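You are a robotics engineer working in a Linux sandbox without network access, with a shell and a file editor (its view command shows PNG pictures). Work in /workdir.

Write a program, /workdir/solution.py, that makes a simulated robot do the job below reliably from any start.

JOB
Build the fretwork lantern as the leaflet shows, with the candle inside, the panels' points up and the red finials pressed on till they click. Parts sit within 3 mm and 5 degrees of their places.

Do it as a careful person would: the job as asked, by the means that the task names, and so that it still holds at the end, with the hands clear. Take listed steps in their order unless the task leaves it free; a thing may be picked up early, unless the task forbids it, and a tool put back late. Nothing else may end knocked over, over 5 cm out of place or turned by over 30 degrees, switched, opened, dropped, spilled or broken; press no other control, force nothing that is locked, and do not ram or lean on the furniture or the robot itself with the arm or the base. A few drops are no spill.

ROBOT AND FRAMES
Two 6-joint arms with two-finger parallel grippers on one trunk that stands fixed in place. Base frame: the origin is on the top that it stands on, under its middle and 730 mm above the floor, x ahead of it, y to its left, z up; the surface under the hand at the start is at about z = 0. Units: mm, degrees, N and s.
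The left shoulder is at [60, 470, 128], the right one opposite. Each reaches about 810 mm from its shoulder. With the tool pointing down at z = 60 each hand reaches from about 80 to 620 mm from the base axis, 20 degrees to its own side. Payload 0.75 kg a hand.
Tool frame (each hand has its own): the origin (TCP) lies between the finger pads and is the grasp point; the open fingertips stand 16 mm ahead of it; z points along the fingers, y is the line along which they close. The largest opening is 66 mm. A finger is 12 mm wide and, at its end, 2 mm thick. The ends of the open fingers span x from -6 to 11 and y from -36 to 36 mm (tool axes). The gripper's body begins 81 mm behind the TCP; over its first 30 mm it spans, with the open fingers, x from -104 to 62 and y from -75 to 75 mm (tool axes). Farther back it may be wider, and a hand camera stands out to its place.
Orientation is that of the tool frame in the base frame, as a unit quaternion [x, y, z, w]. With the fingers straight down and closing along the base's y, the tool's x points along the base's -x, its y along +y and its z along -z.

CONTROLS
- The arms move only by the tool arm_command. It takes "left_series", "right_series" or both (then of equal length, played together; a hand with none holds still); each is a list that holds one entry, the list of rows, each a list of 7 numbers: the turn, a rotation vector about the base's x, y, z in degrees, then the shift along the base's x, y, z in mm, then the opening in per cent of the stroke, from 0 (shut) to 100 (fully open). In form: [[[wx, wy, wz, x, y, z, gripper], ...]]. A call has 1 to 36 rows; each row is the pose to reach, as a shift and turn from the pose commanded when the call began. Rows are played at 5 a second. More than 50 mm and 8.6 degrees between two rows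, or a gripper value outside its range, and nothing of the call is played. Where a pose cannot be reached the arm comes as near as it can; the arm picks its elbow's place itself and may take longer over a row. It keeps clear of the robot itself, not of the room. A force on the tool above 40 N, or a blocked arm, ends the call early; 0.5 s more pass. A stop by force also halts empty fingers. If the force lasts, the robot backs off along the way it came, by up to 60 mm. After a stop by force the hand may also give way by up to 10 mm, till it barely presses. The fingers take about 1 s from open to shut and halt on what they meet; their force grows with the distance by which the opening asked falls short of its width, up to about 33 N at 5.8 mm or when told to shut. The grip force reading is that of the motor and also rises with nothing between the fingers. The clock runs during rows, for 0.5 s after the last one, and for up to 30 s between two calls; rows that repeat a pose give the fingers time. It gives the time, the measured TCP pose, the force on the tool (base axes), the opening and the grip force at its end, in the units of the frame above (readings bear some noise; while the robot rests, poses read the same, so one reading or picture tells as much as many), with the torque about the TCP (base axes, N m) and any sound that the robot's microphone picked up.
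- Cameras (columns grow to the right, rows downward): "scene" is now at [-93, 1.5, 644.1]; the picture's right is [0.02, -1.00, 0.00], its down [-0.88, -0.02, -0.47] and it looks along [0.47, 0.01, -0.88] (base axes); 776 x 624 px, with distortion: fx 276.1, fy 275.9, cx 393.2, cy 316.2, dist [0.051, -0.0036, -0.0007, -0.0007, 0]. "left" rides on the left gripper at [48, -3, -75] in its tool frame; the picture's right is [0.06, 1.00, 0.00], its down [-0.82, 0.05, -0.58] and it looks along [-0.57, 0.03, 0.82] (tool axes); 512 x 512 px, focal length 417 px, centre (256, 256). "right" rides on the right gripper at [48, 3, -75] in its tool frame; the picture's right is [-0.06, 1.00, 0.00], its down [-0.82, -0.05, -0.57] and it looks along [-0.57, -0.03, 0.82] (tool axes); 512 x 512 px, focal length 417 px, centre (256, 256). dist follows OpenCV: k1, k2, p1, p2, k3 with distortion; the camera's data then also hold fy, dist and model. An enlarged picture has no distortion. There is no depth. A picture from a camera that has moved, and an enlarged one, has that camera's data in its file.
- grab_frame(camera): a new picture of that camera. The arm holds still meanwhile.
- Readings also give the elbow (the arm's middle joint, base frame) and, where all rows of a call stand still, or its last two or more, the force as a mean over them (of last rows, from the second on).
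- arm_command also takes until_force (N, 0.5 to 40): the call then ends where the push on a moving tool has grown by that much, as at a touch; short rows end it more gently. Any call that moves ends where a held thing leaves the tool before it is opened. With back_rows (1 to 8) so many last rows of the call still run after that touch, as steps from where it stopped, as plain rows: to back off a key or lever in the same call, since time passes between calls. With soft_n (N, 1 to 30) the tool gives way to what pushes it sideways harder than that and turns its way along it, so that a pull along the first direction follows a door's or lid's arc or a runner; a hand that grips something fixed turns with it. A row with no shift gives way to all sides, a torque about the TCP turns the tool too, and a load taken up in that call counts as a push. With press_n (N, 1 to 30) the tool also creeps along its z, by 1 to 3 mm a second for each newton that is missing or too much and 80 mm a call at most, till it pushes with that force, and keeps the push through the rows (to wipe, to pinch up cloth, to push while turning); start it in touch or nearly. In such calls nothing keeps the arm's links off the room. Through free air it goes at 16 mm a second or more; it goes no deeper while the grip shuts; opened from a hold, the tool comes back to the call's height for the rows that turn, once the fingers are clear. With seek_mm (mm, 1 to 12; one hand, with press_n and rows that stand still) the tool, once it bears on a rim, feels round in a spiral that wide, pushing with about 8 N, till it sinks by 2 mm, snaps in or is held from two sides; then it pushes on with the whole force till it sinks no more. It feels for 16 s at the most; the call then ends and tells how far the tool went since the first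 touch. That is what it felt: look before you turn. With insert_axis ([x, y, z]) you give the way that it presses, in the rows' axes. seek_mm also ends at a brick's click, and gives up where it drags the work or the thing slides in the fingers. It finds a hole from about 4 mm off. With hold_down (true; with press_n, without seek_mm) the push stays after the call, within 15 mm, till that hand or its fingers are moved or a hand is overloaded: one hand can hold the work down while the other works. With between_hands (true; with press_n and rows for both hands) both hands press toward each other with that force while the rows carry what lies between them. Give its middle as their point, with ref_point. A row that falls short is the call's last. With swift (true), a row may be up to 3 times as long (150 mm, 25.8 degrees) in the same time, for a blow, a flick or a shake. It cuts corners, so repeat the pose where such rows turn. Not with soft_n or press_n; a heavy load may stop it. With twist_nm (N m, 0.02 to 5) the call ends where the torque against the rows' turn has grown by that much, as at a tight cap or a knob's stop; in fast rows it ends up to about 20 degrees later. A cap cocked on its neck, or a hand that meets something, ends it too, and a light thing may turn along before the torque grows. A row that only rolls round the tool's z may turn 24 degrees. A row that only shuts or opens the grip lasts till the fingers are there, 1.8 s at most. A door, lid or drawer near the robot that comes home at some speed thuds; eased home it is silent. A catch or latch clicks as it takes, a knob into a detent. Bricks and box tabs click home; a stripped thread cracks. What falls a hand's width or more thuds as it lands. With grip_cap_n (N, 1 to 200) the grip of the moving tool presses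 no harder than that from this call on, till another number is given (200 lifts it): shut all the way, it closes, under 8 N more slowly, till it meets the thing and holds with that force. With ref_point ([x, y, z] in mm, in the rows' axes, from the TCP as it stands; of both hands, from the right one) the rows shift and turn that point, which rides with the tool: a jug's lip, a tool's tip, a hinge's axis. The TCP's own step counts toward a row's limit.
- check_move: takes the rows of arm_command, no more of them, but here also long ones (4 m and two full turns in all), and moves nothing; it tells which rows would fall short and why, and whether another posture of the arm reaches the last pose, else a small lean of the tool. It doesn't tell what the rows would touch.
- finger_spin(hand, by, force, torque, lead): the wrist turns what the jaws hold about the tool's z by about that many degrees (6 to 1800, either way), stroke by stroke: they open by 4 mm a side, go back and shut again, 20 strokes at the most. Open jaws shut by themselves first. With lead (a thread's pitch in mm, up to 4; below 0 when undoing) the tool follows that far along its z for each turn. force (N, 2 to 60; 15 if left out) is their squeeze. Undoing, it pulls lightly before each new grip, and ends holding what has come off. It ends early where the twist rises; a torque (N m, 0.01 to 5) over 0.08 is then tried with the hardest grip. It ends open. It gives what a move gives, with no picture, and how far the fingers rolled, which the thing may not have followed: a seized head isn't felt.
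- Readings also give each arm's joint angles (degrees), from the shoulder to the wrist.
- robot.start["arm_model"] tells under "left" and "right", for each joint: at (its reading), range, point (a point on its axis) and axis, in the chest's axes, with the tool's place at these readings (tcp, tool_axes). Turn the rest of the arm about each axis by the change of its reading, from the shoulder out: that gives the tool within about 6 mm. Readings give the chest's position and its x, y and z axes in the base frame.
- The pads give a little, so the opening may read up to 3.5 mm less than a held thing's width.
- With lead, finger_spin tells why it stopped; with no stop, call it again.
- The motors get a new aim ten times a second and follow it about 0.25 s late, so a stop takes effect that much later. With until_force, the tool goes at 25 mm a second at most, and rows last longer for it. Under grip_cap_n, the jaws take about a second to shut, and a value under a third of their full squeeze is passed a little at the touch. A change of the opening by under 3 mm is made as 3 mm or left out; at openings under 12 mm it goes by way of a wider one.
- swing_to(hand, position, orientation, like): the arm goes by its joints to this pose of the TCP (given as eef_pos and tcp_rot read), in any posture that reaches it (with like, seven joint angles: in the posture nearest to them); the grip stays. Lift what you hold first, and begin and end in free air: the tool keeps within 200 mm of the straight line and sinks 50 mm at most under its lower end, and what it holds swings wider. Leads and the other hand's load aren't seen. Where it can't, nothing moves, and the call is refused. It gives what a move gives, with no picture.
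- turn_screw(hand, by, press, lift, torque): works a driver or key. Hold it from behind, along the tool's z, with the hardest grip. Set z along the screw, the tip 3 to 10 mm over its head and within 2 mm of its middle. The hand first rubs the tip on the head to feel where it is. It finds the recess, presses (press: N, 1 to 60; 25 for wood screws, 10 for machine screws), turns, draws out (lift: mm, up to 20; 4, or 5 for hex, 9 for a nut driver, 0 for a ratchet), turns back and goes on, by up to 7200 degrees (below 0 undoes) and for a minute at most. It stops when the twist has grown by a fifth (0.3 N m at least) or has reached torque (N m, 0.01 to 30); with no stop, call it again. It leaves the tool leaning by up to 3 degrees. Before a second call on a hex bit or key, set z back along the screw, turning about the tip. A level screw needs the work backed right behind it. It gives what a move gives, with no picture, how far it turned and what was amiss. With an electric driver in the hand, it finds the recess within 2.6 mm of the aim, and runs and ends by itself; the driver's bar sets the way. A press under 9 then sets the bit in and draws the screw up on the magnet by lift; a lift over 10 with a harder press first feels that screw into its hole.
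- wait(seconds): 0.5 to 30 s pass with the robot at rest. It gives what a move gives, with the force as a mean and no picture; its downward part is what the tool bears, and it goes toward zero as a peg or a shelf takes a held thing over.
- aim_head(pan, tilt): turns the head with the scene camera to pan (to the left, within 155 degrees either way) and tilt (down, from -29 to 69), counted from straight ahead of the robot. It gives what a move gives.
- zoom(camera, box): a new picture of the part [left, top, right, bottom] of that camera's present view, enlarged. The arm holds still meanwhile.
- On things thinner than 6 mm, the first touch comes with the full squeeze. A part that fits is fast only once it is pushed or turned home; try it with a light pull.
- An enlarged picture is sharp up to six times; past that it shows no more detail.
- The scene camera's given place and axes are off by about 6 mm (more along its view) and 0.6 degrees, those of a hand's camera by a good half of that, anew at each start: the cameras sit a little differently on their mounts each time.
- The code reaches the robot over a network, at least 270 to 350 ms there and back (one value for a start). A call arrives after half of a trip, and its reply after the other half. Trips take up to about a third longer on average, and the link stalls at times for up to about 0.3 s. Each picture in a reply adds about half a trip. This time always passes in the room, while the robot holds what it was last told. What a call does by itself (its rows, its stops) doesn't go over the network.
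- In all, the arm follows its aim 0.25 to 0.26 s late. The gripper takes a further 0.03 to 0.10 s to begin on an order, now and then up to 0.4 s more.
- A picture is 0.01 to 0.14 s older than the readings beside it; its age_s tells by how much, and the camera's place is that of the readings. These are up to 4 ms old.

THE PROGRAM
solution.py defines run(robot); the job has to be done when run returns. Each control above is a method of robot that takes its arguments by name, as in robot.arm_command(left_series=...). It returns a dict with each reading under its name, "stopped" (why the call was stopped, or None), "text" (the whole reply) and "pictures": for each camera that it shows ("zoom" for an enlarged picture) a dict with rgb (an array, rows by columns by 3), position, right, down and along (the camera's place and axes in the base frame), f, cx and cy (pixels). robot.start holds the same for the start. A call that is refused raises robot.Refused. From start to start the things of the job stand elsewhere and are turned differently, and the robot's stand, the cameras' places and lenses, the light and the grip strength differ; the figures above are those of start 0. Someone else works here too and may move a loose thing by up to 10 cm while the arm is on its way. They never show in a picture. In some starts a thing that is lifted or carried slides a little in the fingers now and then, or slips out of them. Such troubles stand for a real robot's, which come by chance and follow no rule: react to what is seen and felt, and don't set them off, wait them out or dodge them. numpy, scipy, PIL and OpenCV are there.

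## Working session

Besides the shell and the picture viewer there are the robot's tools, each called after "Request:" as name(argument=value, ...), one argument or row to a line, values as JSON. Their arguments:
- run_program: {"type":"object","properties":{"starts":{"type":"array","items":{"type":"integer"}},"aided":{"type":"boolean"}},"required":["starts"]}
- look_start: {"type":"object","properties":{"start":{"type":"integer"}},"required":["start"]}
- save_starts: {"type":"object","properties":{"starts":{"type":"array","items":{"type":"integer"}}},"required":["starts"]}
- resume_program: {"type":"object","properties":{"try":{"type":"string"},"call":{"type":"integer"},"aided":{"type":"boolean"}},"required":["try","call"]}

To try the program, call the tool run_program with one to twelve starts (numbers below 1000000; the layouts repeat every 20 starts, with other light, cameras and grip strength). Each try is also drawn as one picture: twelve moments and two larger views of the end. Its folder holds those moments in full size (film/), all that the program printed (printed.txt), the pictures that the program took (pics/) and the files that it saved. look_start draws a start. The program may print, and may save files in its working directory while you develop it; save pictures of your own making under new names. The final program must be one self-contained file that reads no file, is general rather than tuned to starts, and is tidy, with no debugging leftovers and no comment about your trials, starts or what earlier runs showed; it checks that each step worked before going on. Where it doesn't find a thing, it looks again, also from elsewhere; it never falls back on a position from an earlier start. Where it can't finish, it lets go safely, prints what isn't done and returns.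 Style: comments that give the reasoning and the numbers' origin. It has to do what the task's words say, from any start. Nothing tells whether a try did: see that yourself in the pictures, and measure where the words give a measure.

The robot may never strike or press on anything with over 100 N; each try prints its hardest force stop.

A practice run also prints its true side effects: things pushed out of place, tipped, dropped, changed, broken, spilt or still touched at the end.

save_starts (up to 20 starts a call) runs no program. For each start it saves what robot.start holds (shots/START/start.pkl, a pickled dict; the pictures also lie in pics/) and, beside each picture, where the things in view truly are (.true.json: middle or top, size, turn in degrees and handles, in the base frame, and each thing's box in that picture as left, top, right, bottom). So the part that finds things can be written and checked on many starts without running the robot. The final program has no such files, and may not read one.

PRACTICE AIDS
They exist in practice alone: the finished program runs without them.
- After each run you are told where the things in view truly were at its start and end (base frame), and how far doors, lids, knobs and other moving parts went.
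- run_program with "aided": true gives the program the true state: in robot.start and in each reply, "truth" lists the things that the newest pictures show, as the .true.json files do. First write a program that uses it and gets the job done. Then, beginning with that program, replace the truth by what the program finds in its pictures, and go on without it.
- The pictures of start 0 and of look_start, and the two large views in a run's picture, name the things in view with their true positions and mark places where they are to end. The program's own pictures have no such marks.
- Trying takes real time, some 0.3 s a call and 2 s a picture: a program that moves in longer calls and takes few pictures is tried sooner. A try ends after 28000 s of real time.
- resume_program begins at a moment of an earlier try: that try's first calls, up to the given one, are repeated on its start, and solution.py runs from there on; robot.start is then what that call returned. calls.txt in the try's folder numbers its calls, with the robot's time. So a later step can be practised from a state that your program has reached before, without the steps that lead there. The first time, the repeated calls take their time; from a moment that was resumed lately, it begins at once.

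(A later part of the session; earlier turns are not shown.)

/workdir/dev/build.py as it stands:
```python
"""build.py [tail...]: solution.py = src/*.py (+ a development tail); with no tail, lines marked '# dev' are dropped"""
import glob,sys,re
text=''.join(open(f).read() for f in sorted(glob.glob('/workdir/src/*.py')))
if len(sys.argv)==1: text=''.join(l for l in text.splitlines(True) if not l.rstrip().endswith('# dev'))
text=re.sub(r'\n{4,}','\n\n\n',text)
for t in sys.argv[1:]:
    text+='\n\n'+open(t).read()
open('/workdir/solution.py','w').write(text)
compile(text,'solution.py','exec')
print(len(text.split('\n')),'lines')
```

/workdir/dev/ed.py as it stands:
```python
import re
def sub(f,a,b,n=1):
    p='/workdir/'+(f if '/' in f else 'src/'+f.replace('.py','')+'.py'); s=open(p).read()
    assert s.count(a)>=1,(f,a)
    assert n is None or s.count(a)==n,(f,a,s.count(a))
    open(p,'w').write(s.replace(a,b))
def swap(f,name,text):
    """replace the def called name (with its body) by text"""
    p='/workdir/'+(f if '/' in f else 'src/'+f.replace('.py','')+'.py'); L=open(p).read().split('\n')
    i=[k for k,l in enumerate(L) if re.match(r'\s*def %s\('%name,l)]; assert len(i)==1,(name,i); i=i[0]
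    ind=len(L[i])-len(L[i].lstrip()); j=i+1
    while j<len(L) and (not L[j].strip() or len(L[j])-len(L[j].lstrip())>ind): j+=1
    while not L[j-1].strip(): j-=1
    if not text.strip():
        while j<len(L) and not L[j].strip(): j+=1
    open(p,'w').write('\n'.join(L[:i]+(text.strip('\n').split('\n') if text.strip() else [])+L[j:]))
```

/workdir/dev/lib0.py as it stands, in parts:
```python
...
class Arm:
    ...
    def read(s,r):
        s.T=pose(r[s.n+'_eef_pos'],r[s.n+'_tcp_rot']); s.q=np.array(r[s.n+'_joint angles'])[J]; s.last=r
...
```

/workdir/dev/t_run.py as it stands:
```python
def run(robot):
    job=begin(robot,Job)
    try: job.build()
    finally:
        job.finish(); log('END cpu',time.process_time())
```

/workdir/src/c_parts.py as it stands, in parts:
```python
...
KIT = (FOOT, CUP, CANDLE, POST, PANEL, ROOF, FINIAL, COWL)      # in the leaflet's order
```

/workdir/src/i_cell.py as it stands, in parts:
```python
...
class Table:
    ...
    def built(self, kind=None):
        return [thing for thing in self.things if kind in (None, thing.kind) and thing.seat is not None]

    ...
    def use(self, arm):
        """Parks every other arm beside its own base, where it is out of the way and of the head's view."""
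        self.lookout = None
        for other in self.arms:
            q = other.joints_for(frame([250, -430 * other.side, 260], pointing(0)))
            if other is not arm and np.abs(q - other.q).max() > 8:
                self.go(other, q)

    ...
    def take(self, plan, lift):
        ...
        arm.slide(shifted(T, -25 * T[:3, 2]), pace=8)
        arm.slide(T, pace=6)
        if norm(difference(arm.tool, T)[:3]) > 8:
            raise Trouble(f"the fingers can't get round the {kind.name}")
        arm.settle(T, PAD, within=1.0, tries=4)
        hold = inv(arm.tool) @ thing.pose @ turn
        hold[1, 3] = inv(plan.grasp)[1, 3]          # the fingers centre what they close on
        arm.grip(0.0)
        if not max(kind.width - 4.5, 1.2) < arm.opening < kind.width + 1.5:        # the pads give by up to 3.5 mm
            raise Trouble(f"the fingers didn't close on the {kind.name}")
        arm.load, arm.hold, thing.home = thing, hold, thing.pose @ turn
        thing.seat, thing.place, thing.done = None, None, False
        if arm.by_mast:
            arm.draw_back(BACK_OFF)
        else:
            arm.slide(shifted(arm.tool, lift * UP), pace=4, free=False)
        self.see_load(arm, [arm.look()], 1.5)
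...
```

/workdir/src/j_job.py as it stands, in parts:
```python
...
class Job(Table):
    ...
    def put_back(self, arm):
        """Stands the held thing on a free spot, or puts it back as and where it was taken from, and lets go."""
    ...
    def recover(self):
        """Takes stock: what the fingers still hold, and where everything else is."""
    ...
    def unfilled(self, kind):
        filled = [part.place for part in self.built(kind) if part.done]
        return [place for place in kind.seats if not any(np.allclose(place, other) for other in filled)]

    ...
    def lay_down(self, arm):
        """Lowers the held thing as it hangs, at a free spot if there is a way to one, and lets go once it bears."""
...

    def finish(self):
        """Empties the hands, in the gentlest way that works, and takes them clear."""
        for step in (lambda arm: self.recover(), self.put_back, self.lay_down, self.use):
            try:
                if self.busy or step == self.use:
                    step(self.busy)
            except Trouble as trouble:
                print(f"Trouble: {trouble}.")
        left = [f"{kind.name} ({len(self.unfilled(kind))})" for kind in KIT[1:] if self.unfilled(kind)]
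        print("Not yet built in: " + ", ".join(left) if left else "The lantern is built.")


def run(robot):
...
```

View /tmp/m.png

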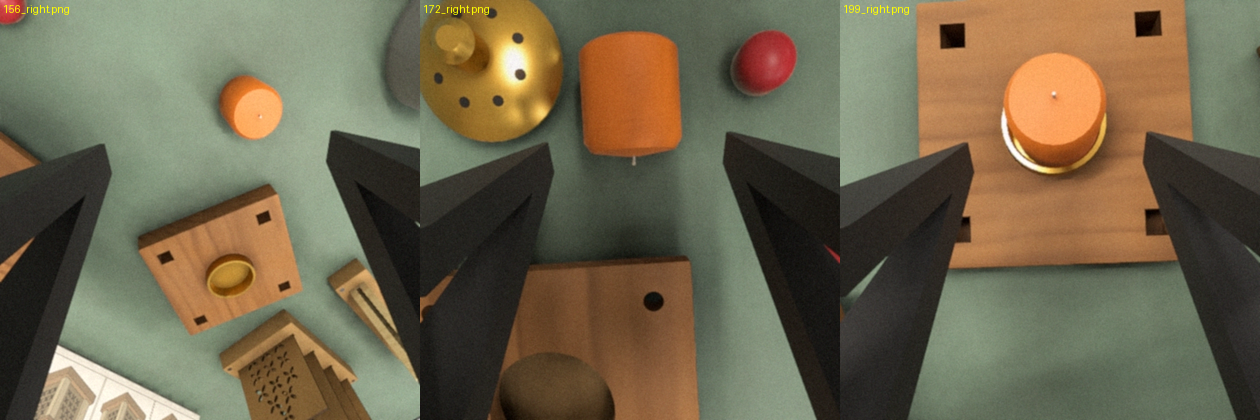

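```bash
cd /workdir && sleep 60; cat /tmp/d2.txt | tail -3; rm -f runs/04*/cp_*.pkl runs/05[0-5]*/cp_*.pkl; df -h . | tail -1; python3 dev/build.py dev/common.py dev/t_tumble.py
```

```text
059_start2009 [[], []] 0.62
059_start2010 [[], []] 0.61
059_start2011 [[], []] 0.52
/dev/vda        252G   42G   40G  52% /
2636 lines
```

Request:
run_program(
  starts=[2004,2009,2016,2005],
)

```text
start 2004: the program ran to its end; ended at 992 s after 371 calls; force stops 0; side effects: none; picture: runs/062_start2004/film.png
truly, at the start (base frame, mm): lantern foot middle [274.0, 1.0, 11.0], turned -96.0 degrees; grooved post middle [173.0, 336.0, 75.0], turned 0.0 degrees; fretwork panel middle [303.0, 322.0, 56.0], turned 0.0 degrees; grooved post middle [173.0, 282.0, 75.0], turned 90.0 degrees; fretwork panel middle [303.0, 268.0, 56.0], turned 0.0 degrees; grooved post middle [173.0, 228.0, 75.0], turned -90.0 degrees; fretwork panel middle [303.0, 218.0, 56.0], turned 0.0 degrees; grooved post middle [173.0, 174.0, 75.0], turned 0.0 degrees; fretwork panel middle [303.0, 168.0, 56.0], turned 0.0 degrees; brass candle cup middle [117.0, -346.0, 7.0], turned -74.0 degrees; votive candle middle [205.0, -247.0, 20.0], turned -50.0 degrees; lantern roof middle [348.0, -155.0, 17.0], turned -90.0 degrees; brass cowl middle [454.0, -298.0, 20.0], turned -39.0 degrees; wooden finial middle [153.0, -104.0, 12.0], turned -131.0 degrees; wooden finial middle [80.0, -181.0, 12.0], turned 163.0 degrees; wooden finial middle [104.0, -286.0, 12.0], turned 137.0 degrees
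truly, at the end (base frame, mm): lantern foot middle [281.0, 42.0, 11.0], turned -110.0 degrees; grooved post middle [173.0, 336.0, 75.0], turned 0.0 degrees; fretwork panel middle [303.0, 322.0, 56.0], turned 0.0 degrees; grooved post middle [173.0, 282.0, 75.0], turned 90.0 degrees; fretwork panel middle [303.0, 268.0, 56.0], turned 0.0 degrees; grooved post middle [173.0, 228.0, 75.0], turned -90.0 degrees; fretwork panel middle [303.0, 218.0, 56.0], turned 0.0 degrees; grooved post middle [173.0, 174.0, 75.0], turned 0.0 degrees; fretwork panel middle [303.0, 168.0, 56.0], turned 0.0 degrees; brass candle cup middle [272.0, -279.0, 7.0], turned -71.0 degrees; votive candle middle [205.0, -247.0, 20.0], turned -50.0 degrees; lantern roof middle [348.0, -155.0, 17.0], turned -90.0 degrees; brass cowl middle [454.0, -298.0, 20.0], turned -39.0 degrees; wooden finial middle [112.0, 60.0, 12.0], turned -133.0 degrees; wooden finial middle [316.0, -337.0, 12.0], turned -162.0 degrees; wooden finial middle [395.0, -341.0, 12.0], turned 96.0 degrees
Trouble: the finial isn't where it was.
Not yet built in: cup (1), candle (1), post (4), panel (4), roof (1), finial (4), cowl (1)

start 2009: the program ran to its end; ended at 908 s after 369 calls; force stops 0; side effects: none; picture: runs/062_start2009/film.png
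truly, at the start (base frame, mm): lantern foot middle [109.0, 232.0, 11.0], turned -30.0 degrees; grooved post middle [273.0, 336.0, 75.0], turned 0.0 degrees; fretwork panel middle [403.0, 322.0, 56.0], turned 0.0 degrees; grooved post middle [273.0, 282.0, 75.0], turned 90.0 degrees; fretwork panel middle [403.0, 268.0, 56.0], turned 0.0 degrees; grooved post middle [273.0, 228.0, 75.0], turned -90.0 degrees; fretwork panel middle [403.0, 218.0, 56.0], turned 0.0 degrees; grooved post middle [273.0, 174.0, 75.0], turned 0.0 degrees; fretwork panel middle [403.0, 168.0, 56.0], turned 0.0 degrees; brass candle cup middle [414.0, 57.0, 7.0], turned -171.0 degrees; votive candle middle [163.0, -150.0, 20.0], turned -67.0 degrees; lantern roof middle [454.0, -182.0, 17.0], turned -88.0 degrees; brass cowl middle [367.0, -318.0, 20.0], turned 157.0 degrees; wooden finial middle [475.0, 126.0, 12.0], turned 69.0 degrees; wooden finial middle [227.0, -300.0, 12.0], turned 180.0 degrees; wooden finial middle [398.0, -16.0, 12.0], turned 169.0 degrees
truly, at the end (base frame, mm): lantern foot middle [249.0, 51.0, 11.0], turned -110.0 degrees; grooved post middle [273.0, 336.0, 75.0], turned 0.0 degrees; fretwork panel middle [403.0, 322.0, 56.0], turned 0.0 degrees; grooved post middle [273.0, 282.0, 75.0], turned 90.0 degrees; fretwork panel middle [403.0, 268.0, 56.0], turned 0.0 degrees; grooved post middle [273.0, 228.0, 75.0], turned -90.0 degrees; fretwork panel middle [403.0, 218.0, 56.0], turned 0.0 degrees; grooved post middle [273.0, 174.0, 75.0], turned 0.0 degrees; fretwork panel middle [403.0, 168.0, 56.0], turned 0.0 degrees; brass candle cup middle [300.0, -213.0, 23.0], turned 120.0 degrees; votive candle middle [163.0, -150.0, 20.0], turned -67.0 degrees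; lantern roof middle [454.0, -182.0, 17.0], turned -88.0 degrees; brass cowl middle [367.0, -318.0, 20.0], turned 157.0 degrees; wooden finial middle [475.0, 126.0, 12.0], turned 69.0 degrees; wooden finial middle [235.0, -279.0, 12.0], turned -79.0 degrees; wooden finial middle [398.0, -16.0, 12.0], turned 169.0 degrees
Trouble: the foot can't be put in its place as it is held.
Trouble: the foot can't be put in its place as it is held.
Not yet built in: cup (1), candle (1), post (4), panel (4), roof (1), finial (4), cowl (1)

start 2016: the program ran to its end; ended at 842 s after 328 calls; force stops 0; side effects: none; picture: runs/062_start2016/film.png
truly, at the start (base frame, mm): lantern foot middle [425.0, 59.0, 11.0], turned -135.0 degrees; grooved post middle [273.0, 336.0, 75.0], turned 0.0 degrees; fretwork panel middle [403.0, 322.0, 56.0], turned 0.0 degrees; grooved post middle [273.0, 282.0, 75.0], turned 90.0 degrees; fretwork panel middle [403.0, 268.0, 56.0], turned 0.0 degrees; grooved post middle [273.0, 228.0, 75.0], turned -90.0 degrees; fretwork panel middle [403.0, 218.0, 56.0], turned 0.0 degrees; grooved post middle [273.0, 174.0, 75.0], turned 0.0 degrees; fretwork panel middle [403.0, 168.0, 56.0], turned 0.0 degrees; brass candle cup middle [247.0, -177.0, 7.0], turned 96.0 degrees; votive candle middle [234.0, -12.0, 20.0], turned -171.0 degrees; lantern roof middle [396.0, -149.0, 15.0], turned -117.0 degrees; brass cowl middle [108.0, -247.0, 20.0], turned 141.0 degrees; wooden finial middle [190.0, 128.0, 12.0], turned 171.0 degrees; wooden finial middle [219.0, -264.0, 12.0], turned 5.0 degrees; wooden finial middle [285.0, 110.0, 12.0], turned 96.0 degrees
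truly, at the end (base frame, mm): lantern foot middle [242.0, 49.0, 11.0], turned 160.0 degrees; grooved post middle [273.0, 336.0, 75.0], turned 0.0 degrees; fretwork panel middle [403.0, 322.0, 56.0], turned 0.0 degrees; grooved post middle [273.0, 282.0, 75.0], turned 90.0 degrees; fretwork panel middle [403.0, 268.0, 56.0], turned 0.0 degrees; grooved post middle [273.0, 228.0, 75.0], turned -90.0 degrees; fretwork panel middle [403.0, 218.0, 56.0], turned 0.0 degrees; grooved post middle [273.0, 174.0, 75.0], turned 0.0 degrees; fretwork panel middle [403.0, 168.0, 56.0], turned 0.0 degrees; brass candle cup middle [242.0, -159.0, 7.0], turned 112.0 degrees; votive candle middle [164.0, 238.0, 20.0], turned 175.0 degrees; lantern roof middle [396.0, -149.0, 15.0], turned -117.0 degrees; brass cowl middle [108.0, -247.0, 20.0], turned 141.0 degrees; wooden finial middle [122.0, 160.0, 12.0], turned -154.0 degrees; wooden finial middle [405.0, 58.0, 12.0], turned -21.0 degrees; wooden finial middle [165.0, 317.0, 12.0], turned 49.0 degrees
Not yet built in: cup (1), candle (1), post (4), panel (4), roof (1), finial (4), cowl (1)

start 2005: the program ran to its end; ended at 2055 s after 698 calls; force stops 0; side effects: lantern finial is still touched; picture: runs/062_start2005/film.png
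truly, at the start (base frame, mm): lantern foot middle [108.0, 209.0, 11.0], turned 134.0 degrees; grooved post middle [223.0, 286.0, 75.0], turned 0.0 degrees; fretwork panel middle [353.0, 272.0, 56.0], turned 0.0 degrees; grooved post middle [223.0, 232.0, 75.0], turned 90.0 degrees; fretwork panel middle [353.0, 218.0, 56.0], turned 0.0 degrees; grooved post middle [223.0, 178.0, 75.0], turned -90.0 degrees; fretwork panel middle [353.0, 168.0, 56.0], turned 0.0 degrees; grooved post middle [223.0, 124.0, 75.0], turned 0.0 degrees; fretwork panel middle [353.0, 118.0, 56.0], turned 0.0 degrees; brass candle cup middle [241.0, -238.0, 7.0], turned 68.0 degrees; votive candle middle [386.0, -37.0, 20.0], turned 10.0 degrees; lantern roof middle [398.0, -205.0, 17.0], turned -90.0 degrees; brass cowl middle [91.0, -244.0, 20.0], turned 33.0 degrees; wooden finial middle [300.0, -401.0, 12.0], turned 104.0 degrees; wooden finial middle [326.0, 63.0, 12.0], turned -43.0 degrees; wooden finial middle [257.0, 38.0, 12.0], turned -90.0 degrees
truly, at the end (base frame, mm): lantern foot middle [287.0, 6.0, 11.0], turned 59.0 degrees; grooved post middle [223.0, 286.0, 75.0], turned 0.0 degrees; fretwork panel middle [353.0, 272.0, 56.0], turned 0.0 degrees; grooved post middle [223.0, 232.0, 75.0], turned 90.0 degrees; fretwork panel middle [353.0, 218.0, 56.0], turned 0.0 degrees; grooved post middle [223.0, 178.0, 75.0], turned -90.0 degrees; fretwork panel middle [353.0, 168.0, 56.0], turned 0.0 degrees; grooved post middle [223.0, 124.0, 75.0], turned 0.0 degrees; fretwork panel middle [353.0, 118.0, 56.0], turned 0.0 degrees; brass candle cup middle [267.0, -241.0, 7.0], turned -168.0 degrees; votive candle middle [386.0, -37.0, 20.0], turned 10.0 degrees; lantern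 roof middle [398.0, -205.0, 17.0], turned -90.0 degrees; brass cowl middle [91.0, -244.0, 20.0], turned 33.0 degrees; wooden finial middle [237.0, -431.0, 251.0], turned -1.0 degrees; wooden finial middle [226.0, -140.0, 12.0], turned -75.0 degrees; wooden finial middle [263.0, -323.0, 12.0], turned 134.0 degrees
Trouble: the fingers didn't close on the finial.
Trouble: the fingers didn't close on the finial.
Trouble: the fingers didn't close on the finial.
Trouble: the fingers didn't close on the finial.
Trouble: the fingers didn't close on the finial.
Trouble: the fingers didn't close on the finial.
Trouble: the fingers didn't close on the finial.
Trouble: the fingers didn't close on the finial.
Trouble: the fingers didn't close on the finial.
Trouble: the fingers didn't close on the finial.
Trouble: the fingers didn't close on the finial.
Trouble: the fingers didn't close on the finial.
Trouble: the fingers didn't close on the finial.
Trouble: the fingers didn't close on the finial.
Trouble: the fingers didn't close on the finial.
Trouble: the fingers didn't close on the finial.
Trouble: the fingers didn't close on the finial.
Trouble: the fingers didn't close on the finial.
Trouble: the fingers didn't close on the finial.
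Trouble: the fingers didn't close on the finial.
Trouble: the fingers didn't close on the finial.
Trouble: the fingers didn't close on the finial.
Trouble: the fingers didn't close on the finial.
Trouble: the fingers didn't close on the finial.
Not yet built in: cup (1), candle (1), post (4), panel (4), roof (1), finial (4), cowl (1)
```

```bash
cd /workdir && for s in 2004 2009 2016; do echo == $s; grep -n "INJECT\|RESULT\|RIGHTING\|TROUBLE\|RELAY\|refound\|ARRIVED\|SLID" runs/062_start$s/log.txt | cut -c1-170; done
```

```text
== 2004
58:109 280 INJECT finial right 2.8 30 [0. 1. 0.] [390.0, -340.0, 11.0, 90.7, -52.4, 90.7] [ 0.5  -0.87  0.  ]
64:123 320 NO INJECTION PLAN
65:123 320 INJECT finial right 4.5 90 [0. 0. 1.] [58.0, -114.0, 11.0, 41.8, -100.8, 100.8] [ 0. -1.  0.]
71:138 370    refound finial 89 21 89 87 1 [53.3, -142.2, 10.4, -68.3, 69.7, 68.4]
74:147 389 RIGHTING
76:149 404    refound finial 84 89 93 92 1 [55.6, -118.5, 10.3, 71.2, 69.7, -69.5]
77:149 404 finial RELAY right 3.1 lean 90 [55.6, -118.5, 10.3, 41.1, -102.3, 99.0] [210.0, -340.0, 11.0, -77.9, 45.0, 0.0]
84:164 446    refound finial 71 78 89 87 1 [213.1, -341.3, 9.3, -48.5, 81.4, 47.5]
85:164 446 finial RELAY right 0.5 lean 75 [213.1, -341.3, 9.3, -48.5, 81.4, 47.5] [390.0, -340.0, 2.3, -15.2, 11.6, 134.1]
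94:182 490 TROUBLE the finial isn't where it was
102:201 528    SLID 0.98 [  0.18  -1.   -10.12   0.27   0.24  -0.03]
104:203 534 ARRIVED [-0.81 -0.24 -4.11 -0.27  0.19 -0.  ]
107:209 548 RESULT True
108:209 548 INJECT cup right 3.2 30 [0. 1. 0.] [110.0, -140.0, 22.8, -111.1, -46.0, -119.3] [0.87 0.5  0.  ]
114:223 580 NO INJECTION PLAN
115:223 580 INJECT cup right 0.0 75 [0. 1. 0.] [210.0, -340.0, 22.8, -46.7, 80.9, 46.7] [0.5  0.87 0.  ]
124:241 635    refound cup 66 103 111 175 1 [214.2, -326.7, 23.1, 93.1, 53.6, -89.2]
125:241 635 NO INJECTION PLAN
126:241 635 INJECT cup right 0.0 120 [0. 1. 0.] [150.0, -320.0, 22.8, 75.7, -58.1, 58.1] [-0. -1.  0.]
132:255 674    refound cup 28 149 118 182 1 [153.0, -334.7, 21.5, -69.3, 69.2, 69.4]
133:255 674 NO INJECTION PLAN
134:255 674 INJECT cup right 0.1 75 [0. 1. 0.] [110.0, -140.0, 22.8, -12.0, 91.1, 35.2] [0.87 0.5  0.  ]
139:268 710    refound cup 93 109 111 175 1 [123.6, -135.2, 23.7, 112.0, 30.0, -109.1]
142:276 719 RIGHTING
144:278 733    refound cup 125 134 185 185 1 [110.1, -142.5, 22.1, -24.1, 88.5, 23.7]
153:291 773 ARRIVED [-0.77 -2.18  2.2   0.11  0.81  0.27]
157:297 788 RESULT True
158:297 788 INJECT finial right 3.0 60 [0. 1. 0.] [190.0, -180.0, 11.0, -46.7, 80.9, 46.7] [0.5  0.87 0.  ]
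164:310 823    refound finial 98 98 98 98 1 [188.0, -179.4, 9.1, -46.7, 81.8, 46.0]
165:310 823 INJECT finial right 2.6 90 [0. 0. 1.] [41.0, -170.0, 11.0, 45.8, -100.5, 103.4] [ 0.07 -1.    0.  ]
173:326 863    refound finial 81 82 90 91 1 [38.2, -170.9, 10.9, 67.2, 71.4, -66.4]
176:335 878 RIGHTING
178:337 890    refound finial 26 26 96 96 1 [40.8, -171.1, 10.5, 65.1, 72.1, -64.9]
179:337 890 finial RELAY right 5.4 lean 90 [40.8, -171.1, 10.5, 47.7, -100.5, 104.4] [130.0, -160.0, 11.0, -83.3, 34.5, -11.8]
186:352 934    refound finial 87 89 87 89 1 [126.0, -159.6, 9.2, -47.4, 81.4, 46.9]
190:361 960    SLID 0.92 [-0.2   2.37  1.47  0.09 -0.04  0.11]
192:364 971 ARRIVED [ 0.86 -0.52 -7.05  1.15 -0.16 -0.05]
195:370 985 RESULT True
== 2009
40:59 156    refound foot -150 114 94 115 0 [46.4, 198.1, -0.3, -0.2, 0.1, 57.0]
47:68 179 TROUBLE the foot can't be put in its place as it is held
48:77 182 TROUBLE the foot can't be put in its place as it is held
60:120 282 INJECT finial right 2.0 60 [0. 1. 0.] [270.0, -340.0, 11.0, -23.5, 87.8, 23.5] [0.87 0.5  0.  ]
66:134 323    refound finial 70 70 98 98 1 [270.0, -341.4, 10.3, -23.1, 88.2, 22.8]
67:134 323 INJECT finial right 2.5 90 [0. 0. 1.] [60.0, -170.0, 11.0, -87.8, 23.5, 23.5] [0. 1. 0.]
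74:148 357    refound finial 86 84 89 87 1 [59.9, -172.0, 8.8, -70.4, 69.7, 69.3]
77:156 365 RIGHTING
79:158 376    refound finial 107 117 126 126 1 [60.1, -171.5, 9.7, -68.8, 69.2, 69.2]
80:158 376 finial RELAY right 2.8 lean 90 [60.1, -171.5, 9.7, -87.3, 23.7, 23.3] [170.0, -240.0, 11.0, -77.9, 45.0, 0.0]
87:172 407    refound finial 76 79 88 85 1 [169.2, -239.8, 9.6, -48.5, 81.6, 47.4]
88:172 407 finial RELAY right 0.4 lean 75 [169.2, -239.8, 9.6, -48.5, 81.6, 47.4] [330.0, -180.0, 2.3, 6.2, 14.9, -74.5]
91:179 425    SLID 0.85 [ 0.81  1.55 -3.37  4.48 -2.51 -0.19]
93:181 433    SLID 0.9 [-0.66  4.01  0.22 -0.06 -0.08  0.1 ]
95:185 440    refound finial -22 99 92 102 0 [328.4, -175.4, -0.9, -0.2, -0.1, -0.0]
101:195 469 ARRIVED [ 0.8  -0.87 -1.78 -0.59  0.26 -0.06]
104:201 482 RESULT True
105:201 482 INJECT cup left 2.3 30 [0. 1. 0.] [290.0, -220.0, 22.8, -75.7, -58.1, -58.1] [0. 1. 0.]
113:221 531    refound cup 134 137 137 137 1 [282.5, -221.2, 22.6, -62.5, 72.1, 64.1]
114:221 531 NO INJECTION PLAN
115:221 531 INJECT cup right 0.0 75 [0. 1. 0.] [310.0, -160.0, 22.8, 0.0, 90.0, 0.0] [1. 0. 0.]
117:224 558 INJECT cup right 0.1 90 [0. 1. 0.] [310.0, -160.0, 22.8, 11.8, 89.4, 11.8] [1. 0. 0.]
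123:238 587    refound cup 93 94 120 121 1 [312.1, -157.2, 22.2, -0.0, 89.7, 0.0]
124:238 587 NO INJECTION PLAN
125:238 587 INJECT cup right 0.0 90 [0. 1. 0.] [330.0, -100.0, 22.8, -46.7, 80.9, 46.7] [0.5  0.87 0.  ]
133:255 630    refound cup 94 94 121 121 1 [327.3, -95.7, 22.0, -46.6, 80.7, 46.7]
134:255 630 NO INJECTION PLAN
135:255 630 INJECT cup right 0.0 75 [0. 1. 0.] [290.0, -220.0, 22.8, -23.5, 87.8, 23.5] [0.87 0.5  0.  ]
141:269 667    refound cup 73 73 76 76 1 [291.0, -219.0, 22.3, -23.8, 87.8, 23.8]
144:277 675 RIGHTING
151:289 728 ARRIVED [-2.74 -2.38 -1.29  0.09  0.18  0.76]
154:296 748    refound cup 173 173 176 176 1 [289.0, -217.0, 22.8, -23.9, 87.3, 24.1]
156:296 748 RESULT True
157:296 748 INJECT finial right 1.7 60 [0. 1. 0.] [270.0, -340.0, 11.0, -23.5, 87.8, 23.5] [0.87 0.5  0.  ]
165:311 790    refound finial 96 92 99 98 1 [268.6, -339.3, 10.0, -23.9, 88.4, 23.9]
166:311 790 NO INJECTION PLAN
167:311 790 INJECT finial right 3.0 90 [0. 0. 1.] [48.0, -161.0, 11.0, -73.8, 51.7, -7.9] [0.64 0.77 0.  ]
171:317 807 INJECTION TROUBLE the fingers didn't close on the finial
175:336 818 RIGHTING
177:338 832    refound finial 70 75 92 90 1 [267.4, -339.7, 10.2, -24.7, 88.7, 24.2]
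178:338 832 finial RELAY right 0.8 lean 60 [267.4, -339.7, 10.2, -24.7, 88.7, 24.2] [130.0, -60.0, 0.0, 0.0, 0.0, 180.0]
188:362 890 ARRIVED [-0.43  1.52 -1.41 -0.08  0.2  -0.02]
191:368 903 RESULT True
== 2016
53:83 224    SLID 1.0 [-2.    1.44  1.82  0.25  0.44  0.01]
75:141 374 INJECT finial right 1.1 60 [0. 1. 0.] [370.0, -300.0, 11.0, -23.5, 87.8, 23.5] [0.87 0.5  0.  ]
84:158 422    refound finial 89 94 98 97 1 [370.3, -299.9, 9.5, -23.0, 88.6, 22.5]
85:158 422 INJECT finial right 2.5 90 [0. 0. 1.] [41.0, -170.0, 11.0, 45.8, -100.5, 103.4] [ 0.07 -1.    0.  ]
89:164 439 INJECTION TROUBLE the fingers didn't close on the finial
93:183 450 RIGHTING
95:185 465    refound finial 67 73 88 88 1 [369.5, -300.2, 9.9, -23.3, 88.4, 22.8]
101:195 492 ARRIVED [ 0.25 -1.36  1.51 -0.07 -0.32 -0.03]
104:201 504 RESULT True
105:201 504 INJECT cup right 2.2 30 [0. 1. 0.] [130.0, -100.0, 22.8, 119.3, 15.7, 119.3] [1. 0. 0.]
111:214 538 NO INJECTION PLAN
112:214 538 INJECT cup right 0.1 75 [0. 1. 0.] [250.0, -240.0, 22.8, -46.7, 80.9, 46.7] [0.5  0.87 0.  ]
118:228 584    refound cup 75 102 111 174 1 [258.5, -228.4, 23.6, 92.9, 53.5, -89.3]
119:228 584 NO INJECTION PLAN
120:228 584 INJECT cup right 0.0 90 [0. 1. 0.] [430.0, -20.0, 22.8, 34.5, -83.3, 11.8] [-0.87 -0.5   0.  ]
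122:230 603    refound cup -40 44 182 122 1 [251.3, -240.5, 21.9, -46.5, 80.6, 46.8]
123:230 603 INJECT cup right 0.0 75 [0. 1. 0.] [210.0, -200.0, 22.8, -69.3, 69.3, 69.3] [0. 1. 0.]
128:243 632    refound cup 81 106 111 175 1 [212.5, -186.2, 24.2, 70.6, 69.9, -68.5]
129:243 632 NO INJECTION PLAN
130:243 632 INJECT cup right 0.0 105 [0. 1. 0.] [270.0, -340.0, 22.8, 23.5, -87.8, 23.5] [-0.87 -0.5   0.  ]
136:257 681    refound cup 67 84 178 114 1 [258.4, -346.5, 22.2, -23.9, 87.6, 23.9]
139:265 689 RIGHTING
141:267 700    refound cup 151 154 175 175 1 [258.8, -346.3, 22.1, -23.9, 87.2, 23.9]
149:279 737 ARRIVED [-1.06 -2.62 -2.71 -0.53  0.24  0.38]
153:285 751 RESULT True
154:285 751 INJECT finial left 4.4 30 [0. 1. 0.] [110.0, -140.0, 11.0, -110.4, -29.6, -110.4] [0.87 0.5  0.  ]
157:290 767 INJECTION TROUBLE the left arm was stopped: out of reach
161:308 777 RIGHTING
163:310 794    refound finial 69 69 69 69 0 [110.8, 277.3, -1.0, -0.0, 0.0, 0.0]
170:321 821 ARRIVED [ 0.06 -1.3  -5.57 -0.49 -0.16 -0.03]
173:327 834 RESULT True
```

```bash
cd /workdir && grep -v "settle\|found post\|found panel" runs/062_start2005/log.txt | sed -n '/place_foot/,$p' | cut -c1-170 | head -60
```

```text
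126 338 checkpoint place_foot0
126 338 INJECT finial right 1.5 60 [0. 1. 0.] [170.0, -260.0, 11.0, -46.7, 80.9, 46.7] [0.5  0.87 0.  ]
128 353    seen 0.98 [-0.84  1.89  0.28 -0.22 -0.23  0.  ]
135 366    hold [-0.29  0.5  -0.31  0.03 -0.26 -0.02] 20.7
135 366    low way 24.0 True 3 3 5
142 386    seen 0.97 [-0.09 -0.48 -0.42 -0.46  0.27  0.01]
142 386    refound finial 86 92 95 95 1 [170.9, -263.9, 9.4, -48.3, 81.5, 47.8]
142 386 NO INJECTION PLAN
142 386 INJECT finial right 2.2 90 [0. 0. 1.] [60.0, -170.0, 11.0, -87.8, 23.5, 23.5] [0. 1. 0.]
144 395    seen 0.98 [-0.44  0.33 -0.71 -0.15  0.08 -0.98]
153 412    hold [ 1.2   0.48 -2.36 -0.45 -0.08 -0.21] 23.1
159 424    seen 0.97 [-0.74 -0.42 -1.23 -0.39  0.    0.  ]
159 424    refound finial 80 79 89 88 1 [60.2, -169.7, 9.0, -70.0, 69.8, 69.4]
167 432    lantern 1.0 249 [ 0.07 -0.08  0.02 -0.01 -0.01 -0.  ]
167 432    found finial 1 [60.2, -170.2, 10.4, -69.5, 70.1, 68.9]
167 432 RIGHTING
169 444    seen 0.96 [ 0.66  0.54 -0.63 -0.29 -0.    0.62]
169 444    refound finial 119 121 133 132 1 [60.9, -169.9, 10.0, -70.2, 69.7, 69.2]
169 444 finial RELAY right 7.8 lean 90 [60.9, -169.9, 10.0, -88.6, 23.4, 23.7] [170.0, -260.0, 11.0, -77.9, 45.0, 0.0]
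171 453    seen 1.0 [-0.86  0.27 -0.87  0.05 -0.   -0.22]
175 461 TROUBLE the fingers didn't close on the finial
187 473    lantern 1.0 249 [ 0.07 -0.08  0.02 -0.01 -0.01 -0.  ]
187 473 finial RELAY right 7.9 lean 90 [60.1, -169.6, 9.1, -88.5, 23.6, 23.5] [130.0, -120.0, 11.0, -64.2, 64.2, -23.5]
189 484    seen 0.99 [-0.18 -0.39 -0.27  0.01  0.    0.34]
193 494 TROUBLE the fingers didn't close on the finial
205 505    lantern 1.0 249 [ 0.07 -0.08  0.02 -0.01 -0.01 -0.  ]
205 505 finial RELAY right 6.7 lean 90 [59.9, -170.0, 8.8, -88.6, 23.3, 23.8] [290.0, -160.0, 11.0, -83.3, 34.5, -11.8]
207 523    seen 0.98 [ 0.6   0.33 -0.17  0.17  0.    0.21]
211 532 TROUBLE the fingers didn't close on the finial
223 543    lantern 1.0 249 [ 0.07 -0.08  0.02 -0.01 -0.01 -0.  ]
223 543 finial RELAY right 8.7 lean 90 [60.5, -169.7, 8.7, -88.5, 23.1, 24.0] [430.0, -340.0, 11.0, -72.9, 56.0, -35.2]
225 581    seen 0.95 [ 0.31  0.4  -0.15  0.14  0.    0.19]
230 592 TROUBLE the fingers didn't close on the finial
242 603    lantern 1.0 249 [ 0.07 -0.08  0.02 -0.01 -0.01 -0.  ]
242 603 finial RELAY right 10.7 lean 90 [60.8, -169.3, 8.5, -88.4, 22.9, 24.2] [430.0, -340.0, 11.0, -72.9, 56.0, -35.2]
244 641    seen 0.99 [ 0.22 -0.42 -0.15  0.04  0.    0.14]
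248 650 TROUBLE the fingers didn't close on the finial
260 661    lantern 1.0 249 [ 0.07 -0.08  0.02 -0.01 -0.01 -0.  ]
260 661 finial RELAY right 12.7 lean 90 [61.0, -169.7, 8.4, -88.4, 22.8, 24.3] [430.0, -340.0, 11.0, -72.9, 56.0, -35.2]
262 700    seen 0.97 [-0.66 -0.45  0.07  0.04  0.   -0.44]
266 709 TROUBLE the fingers didn't close on the finial
278 721    lantern 1.0 249 [ 0.07 -0.08  0.02 -0.01 -0.01 -0.  ]
278 721 finial RELAY right 14.7 lean 90 [60.3, -170.1, 8.4, -88.3, 23.1, 23.9] [430.0, -340.0, 11.0, -72.9, 56.0, -35.2]
280 757    seen 0.97 [ 0.23  0.48 -0.17  0.06  0.    0.09]
283 765 TROUBLE the fingers didn't close on the finial
295 776    lantern 1.0 249 [ 0.07 -0.08  0.02 -0.01 -0.01 -0.  ]
295 776 finial RELAY right 16.7 lean 90 [60.6, -169.7, 8.2, -88.2, 23.1, 24.0] [430.0, -340.0, 11.0, -72.9, 56.0, -35.2]
297 815    seen 0.97 [-0.33  0.73 -0.22  0.05 -0.   -0.76]
300 822 TROUBLE the fingers didn't close on the finial
312 833    lantern 1.0 249 [ 0.07 -0.08  0.02 -0.01 -0.01 -0.  ]
312 833 finial RELAY right 18.7 lean 90 [60.2, -168.9, 8.0, -88.0, 23.6, 23.4] [430.0, -340.0, 11.0, -72.9, 56.0, -35.2]
314 871    seen 0.95 [ 0.28  1.11  0.11  0.23 -0.    0.03]
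319 882 TROUBLE the fingers didn't close on the finial
331 893    lantern 1.0 249 [ 0.07 -0.08  0.02 -0.01 -0.01 -0.  ]
331 893 finial RELAY right 20.7 lean 90 [60.5, -167.8, 8.1, -87.8, 23.5, 23.5] [430.0, -340.0, 11.0, -72.9, 56.0, -35.2]
333 931    seen 0.98 [-0.12  1.03 -0.09  0.07 -0.   -0.1 ]
338 941 TROUBLE the fingers didn't close on the finial
350 953    lantern 1.0 249 [ 0.07 -0.08  0.02 -0.01 -0.01 -0.  ]
350 953 finial RELAY right 22.7 lean 90 [60.4, -166.8, 8.0, -87.7, 23.6, 23.4] [430.0, -340.0, 11.0, -72.9, 56.0, -35.2]
352 992    seen 0.99 [-0.19 -0.76 -0.01 -0.05  0.   -0.09]
```

```bash
cd /workdir && cat > /tmp/e7.py <<'E'
exec(open('/workdir/dev/ed.py').read())
sub('i_cell','''< arm.opening < kind.width + 1.5:        # the pads''','''< arm.opening < kind.width + 3:          # the pads''')
swap('j_job','finish','''
    def finish(self):
        """Empties the hands, in the gentlest way that works, and takes them clear."""
        left = [f"{kind.name} ({len(self.unfilled(kind))})" for kind in KIT[1:] if self.unfilled(kind)]
        for step in (lambda: left and self.recover(), lambda: self.busy and self.put_back(self.busy),
                     lambda: self.busy and self.lay_down(self.busy), lambda: self.use(self.busy)):
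            try:
                step()
            except Trouble as trouble:
                print(f"Trouble: {trouble}.")
        print("Not yet built in: " + ", ".join(left) if left else "The lantern is built.")
''')
E
python3 /tmp/e7.py; python3 dev/build.py && python3 dev/lint.py -a && python3 dev/build.py dev/common.py dev/t_run.py
```

```text
2486 lines
attribute? 137 hull.equations
attribute? 138 hull.simplices
attribute? 2458 contextlib.suppress
attribute? 137 hull.equations
unused: []
long: []
2595 lines
```

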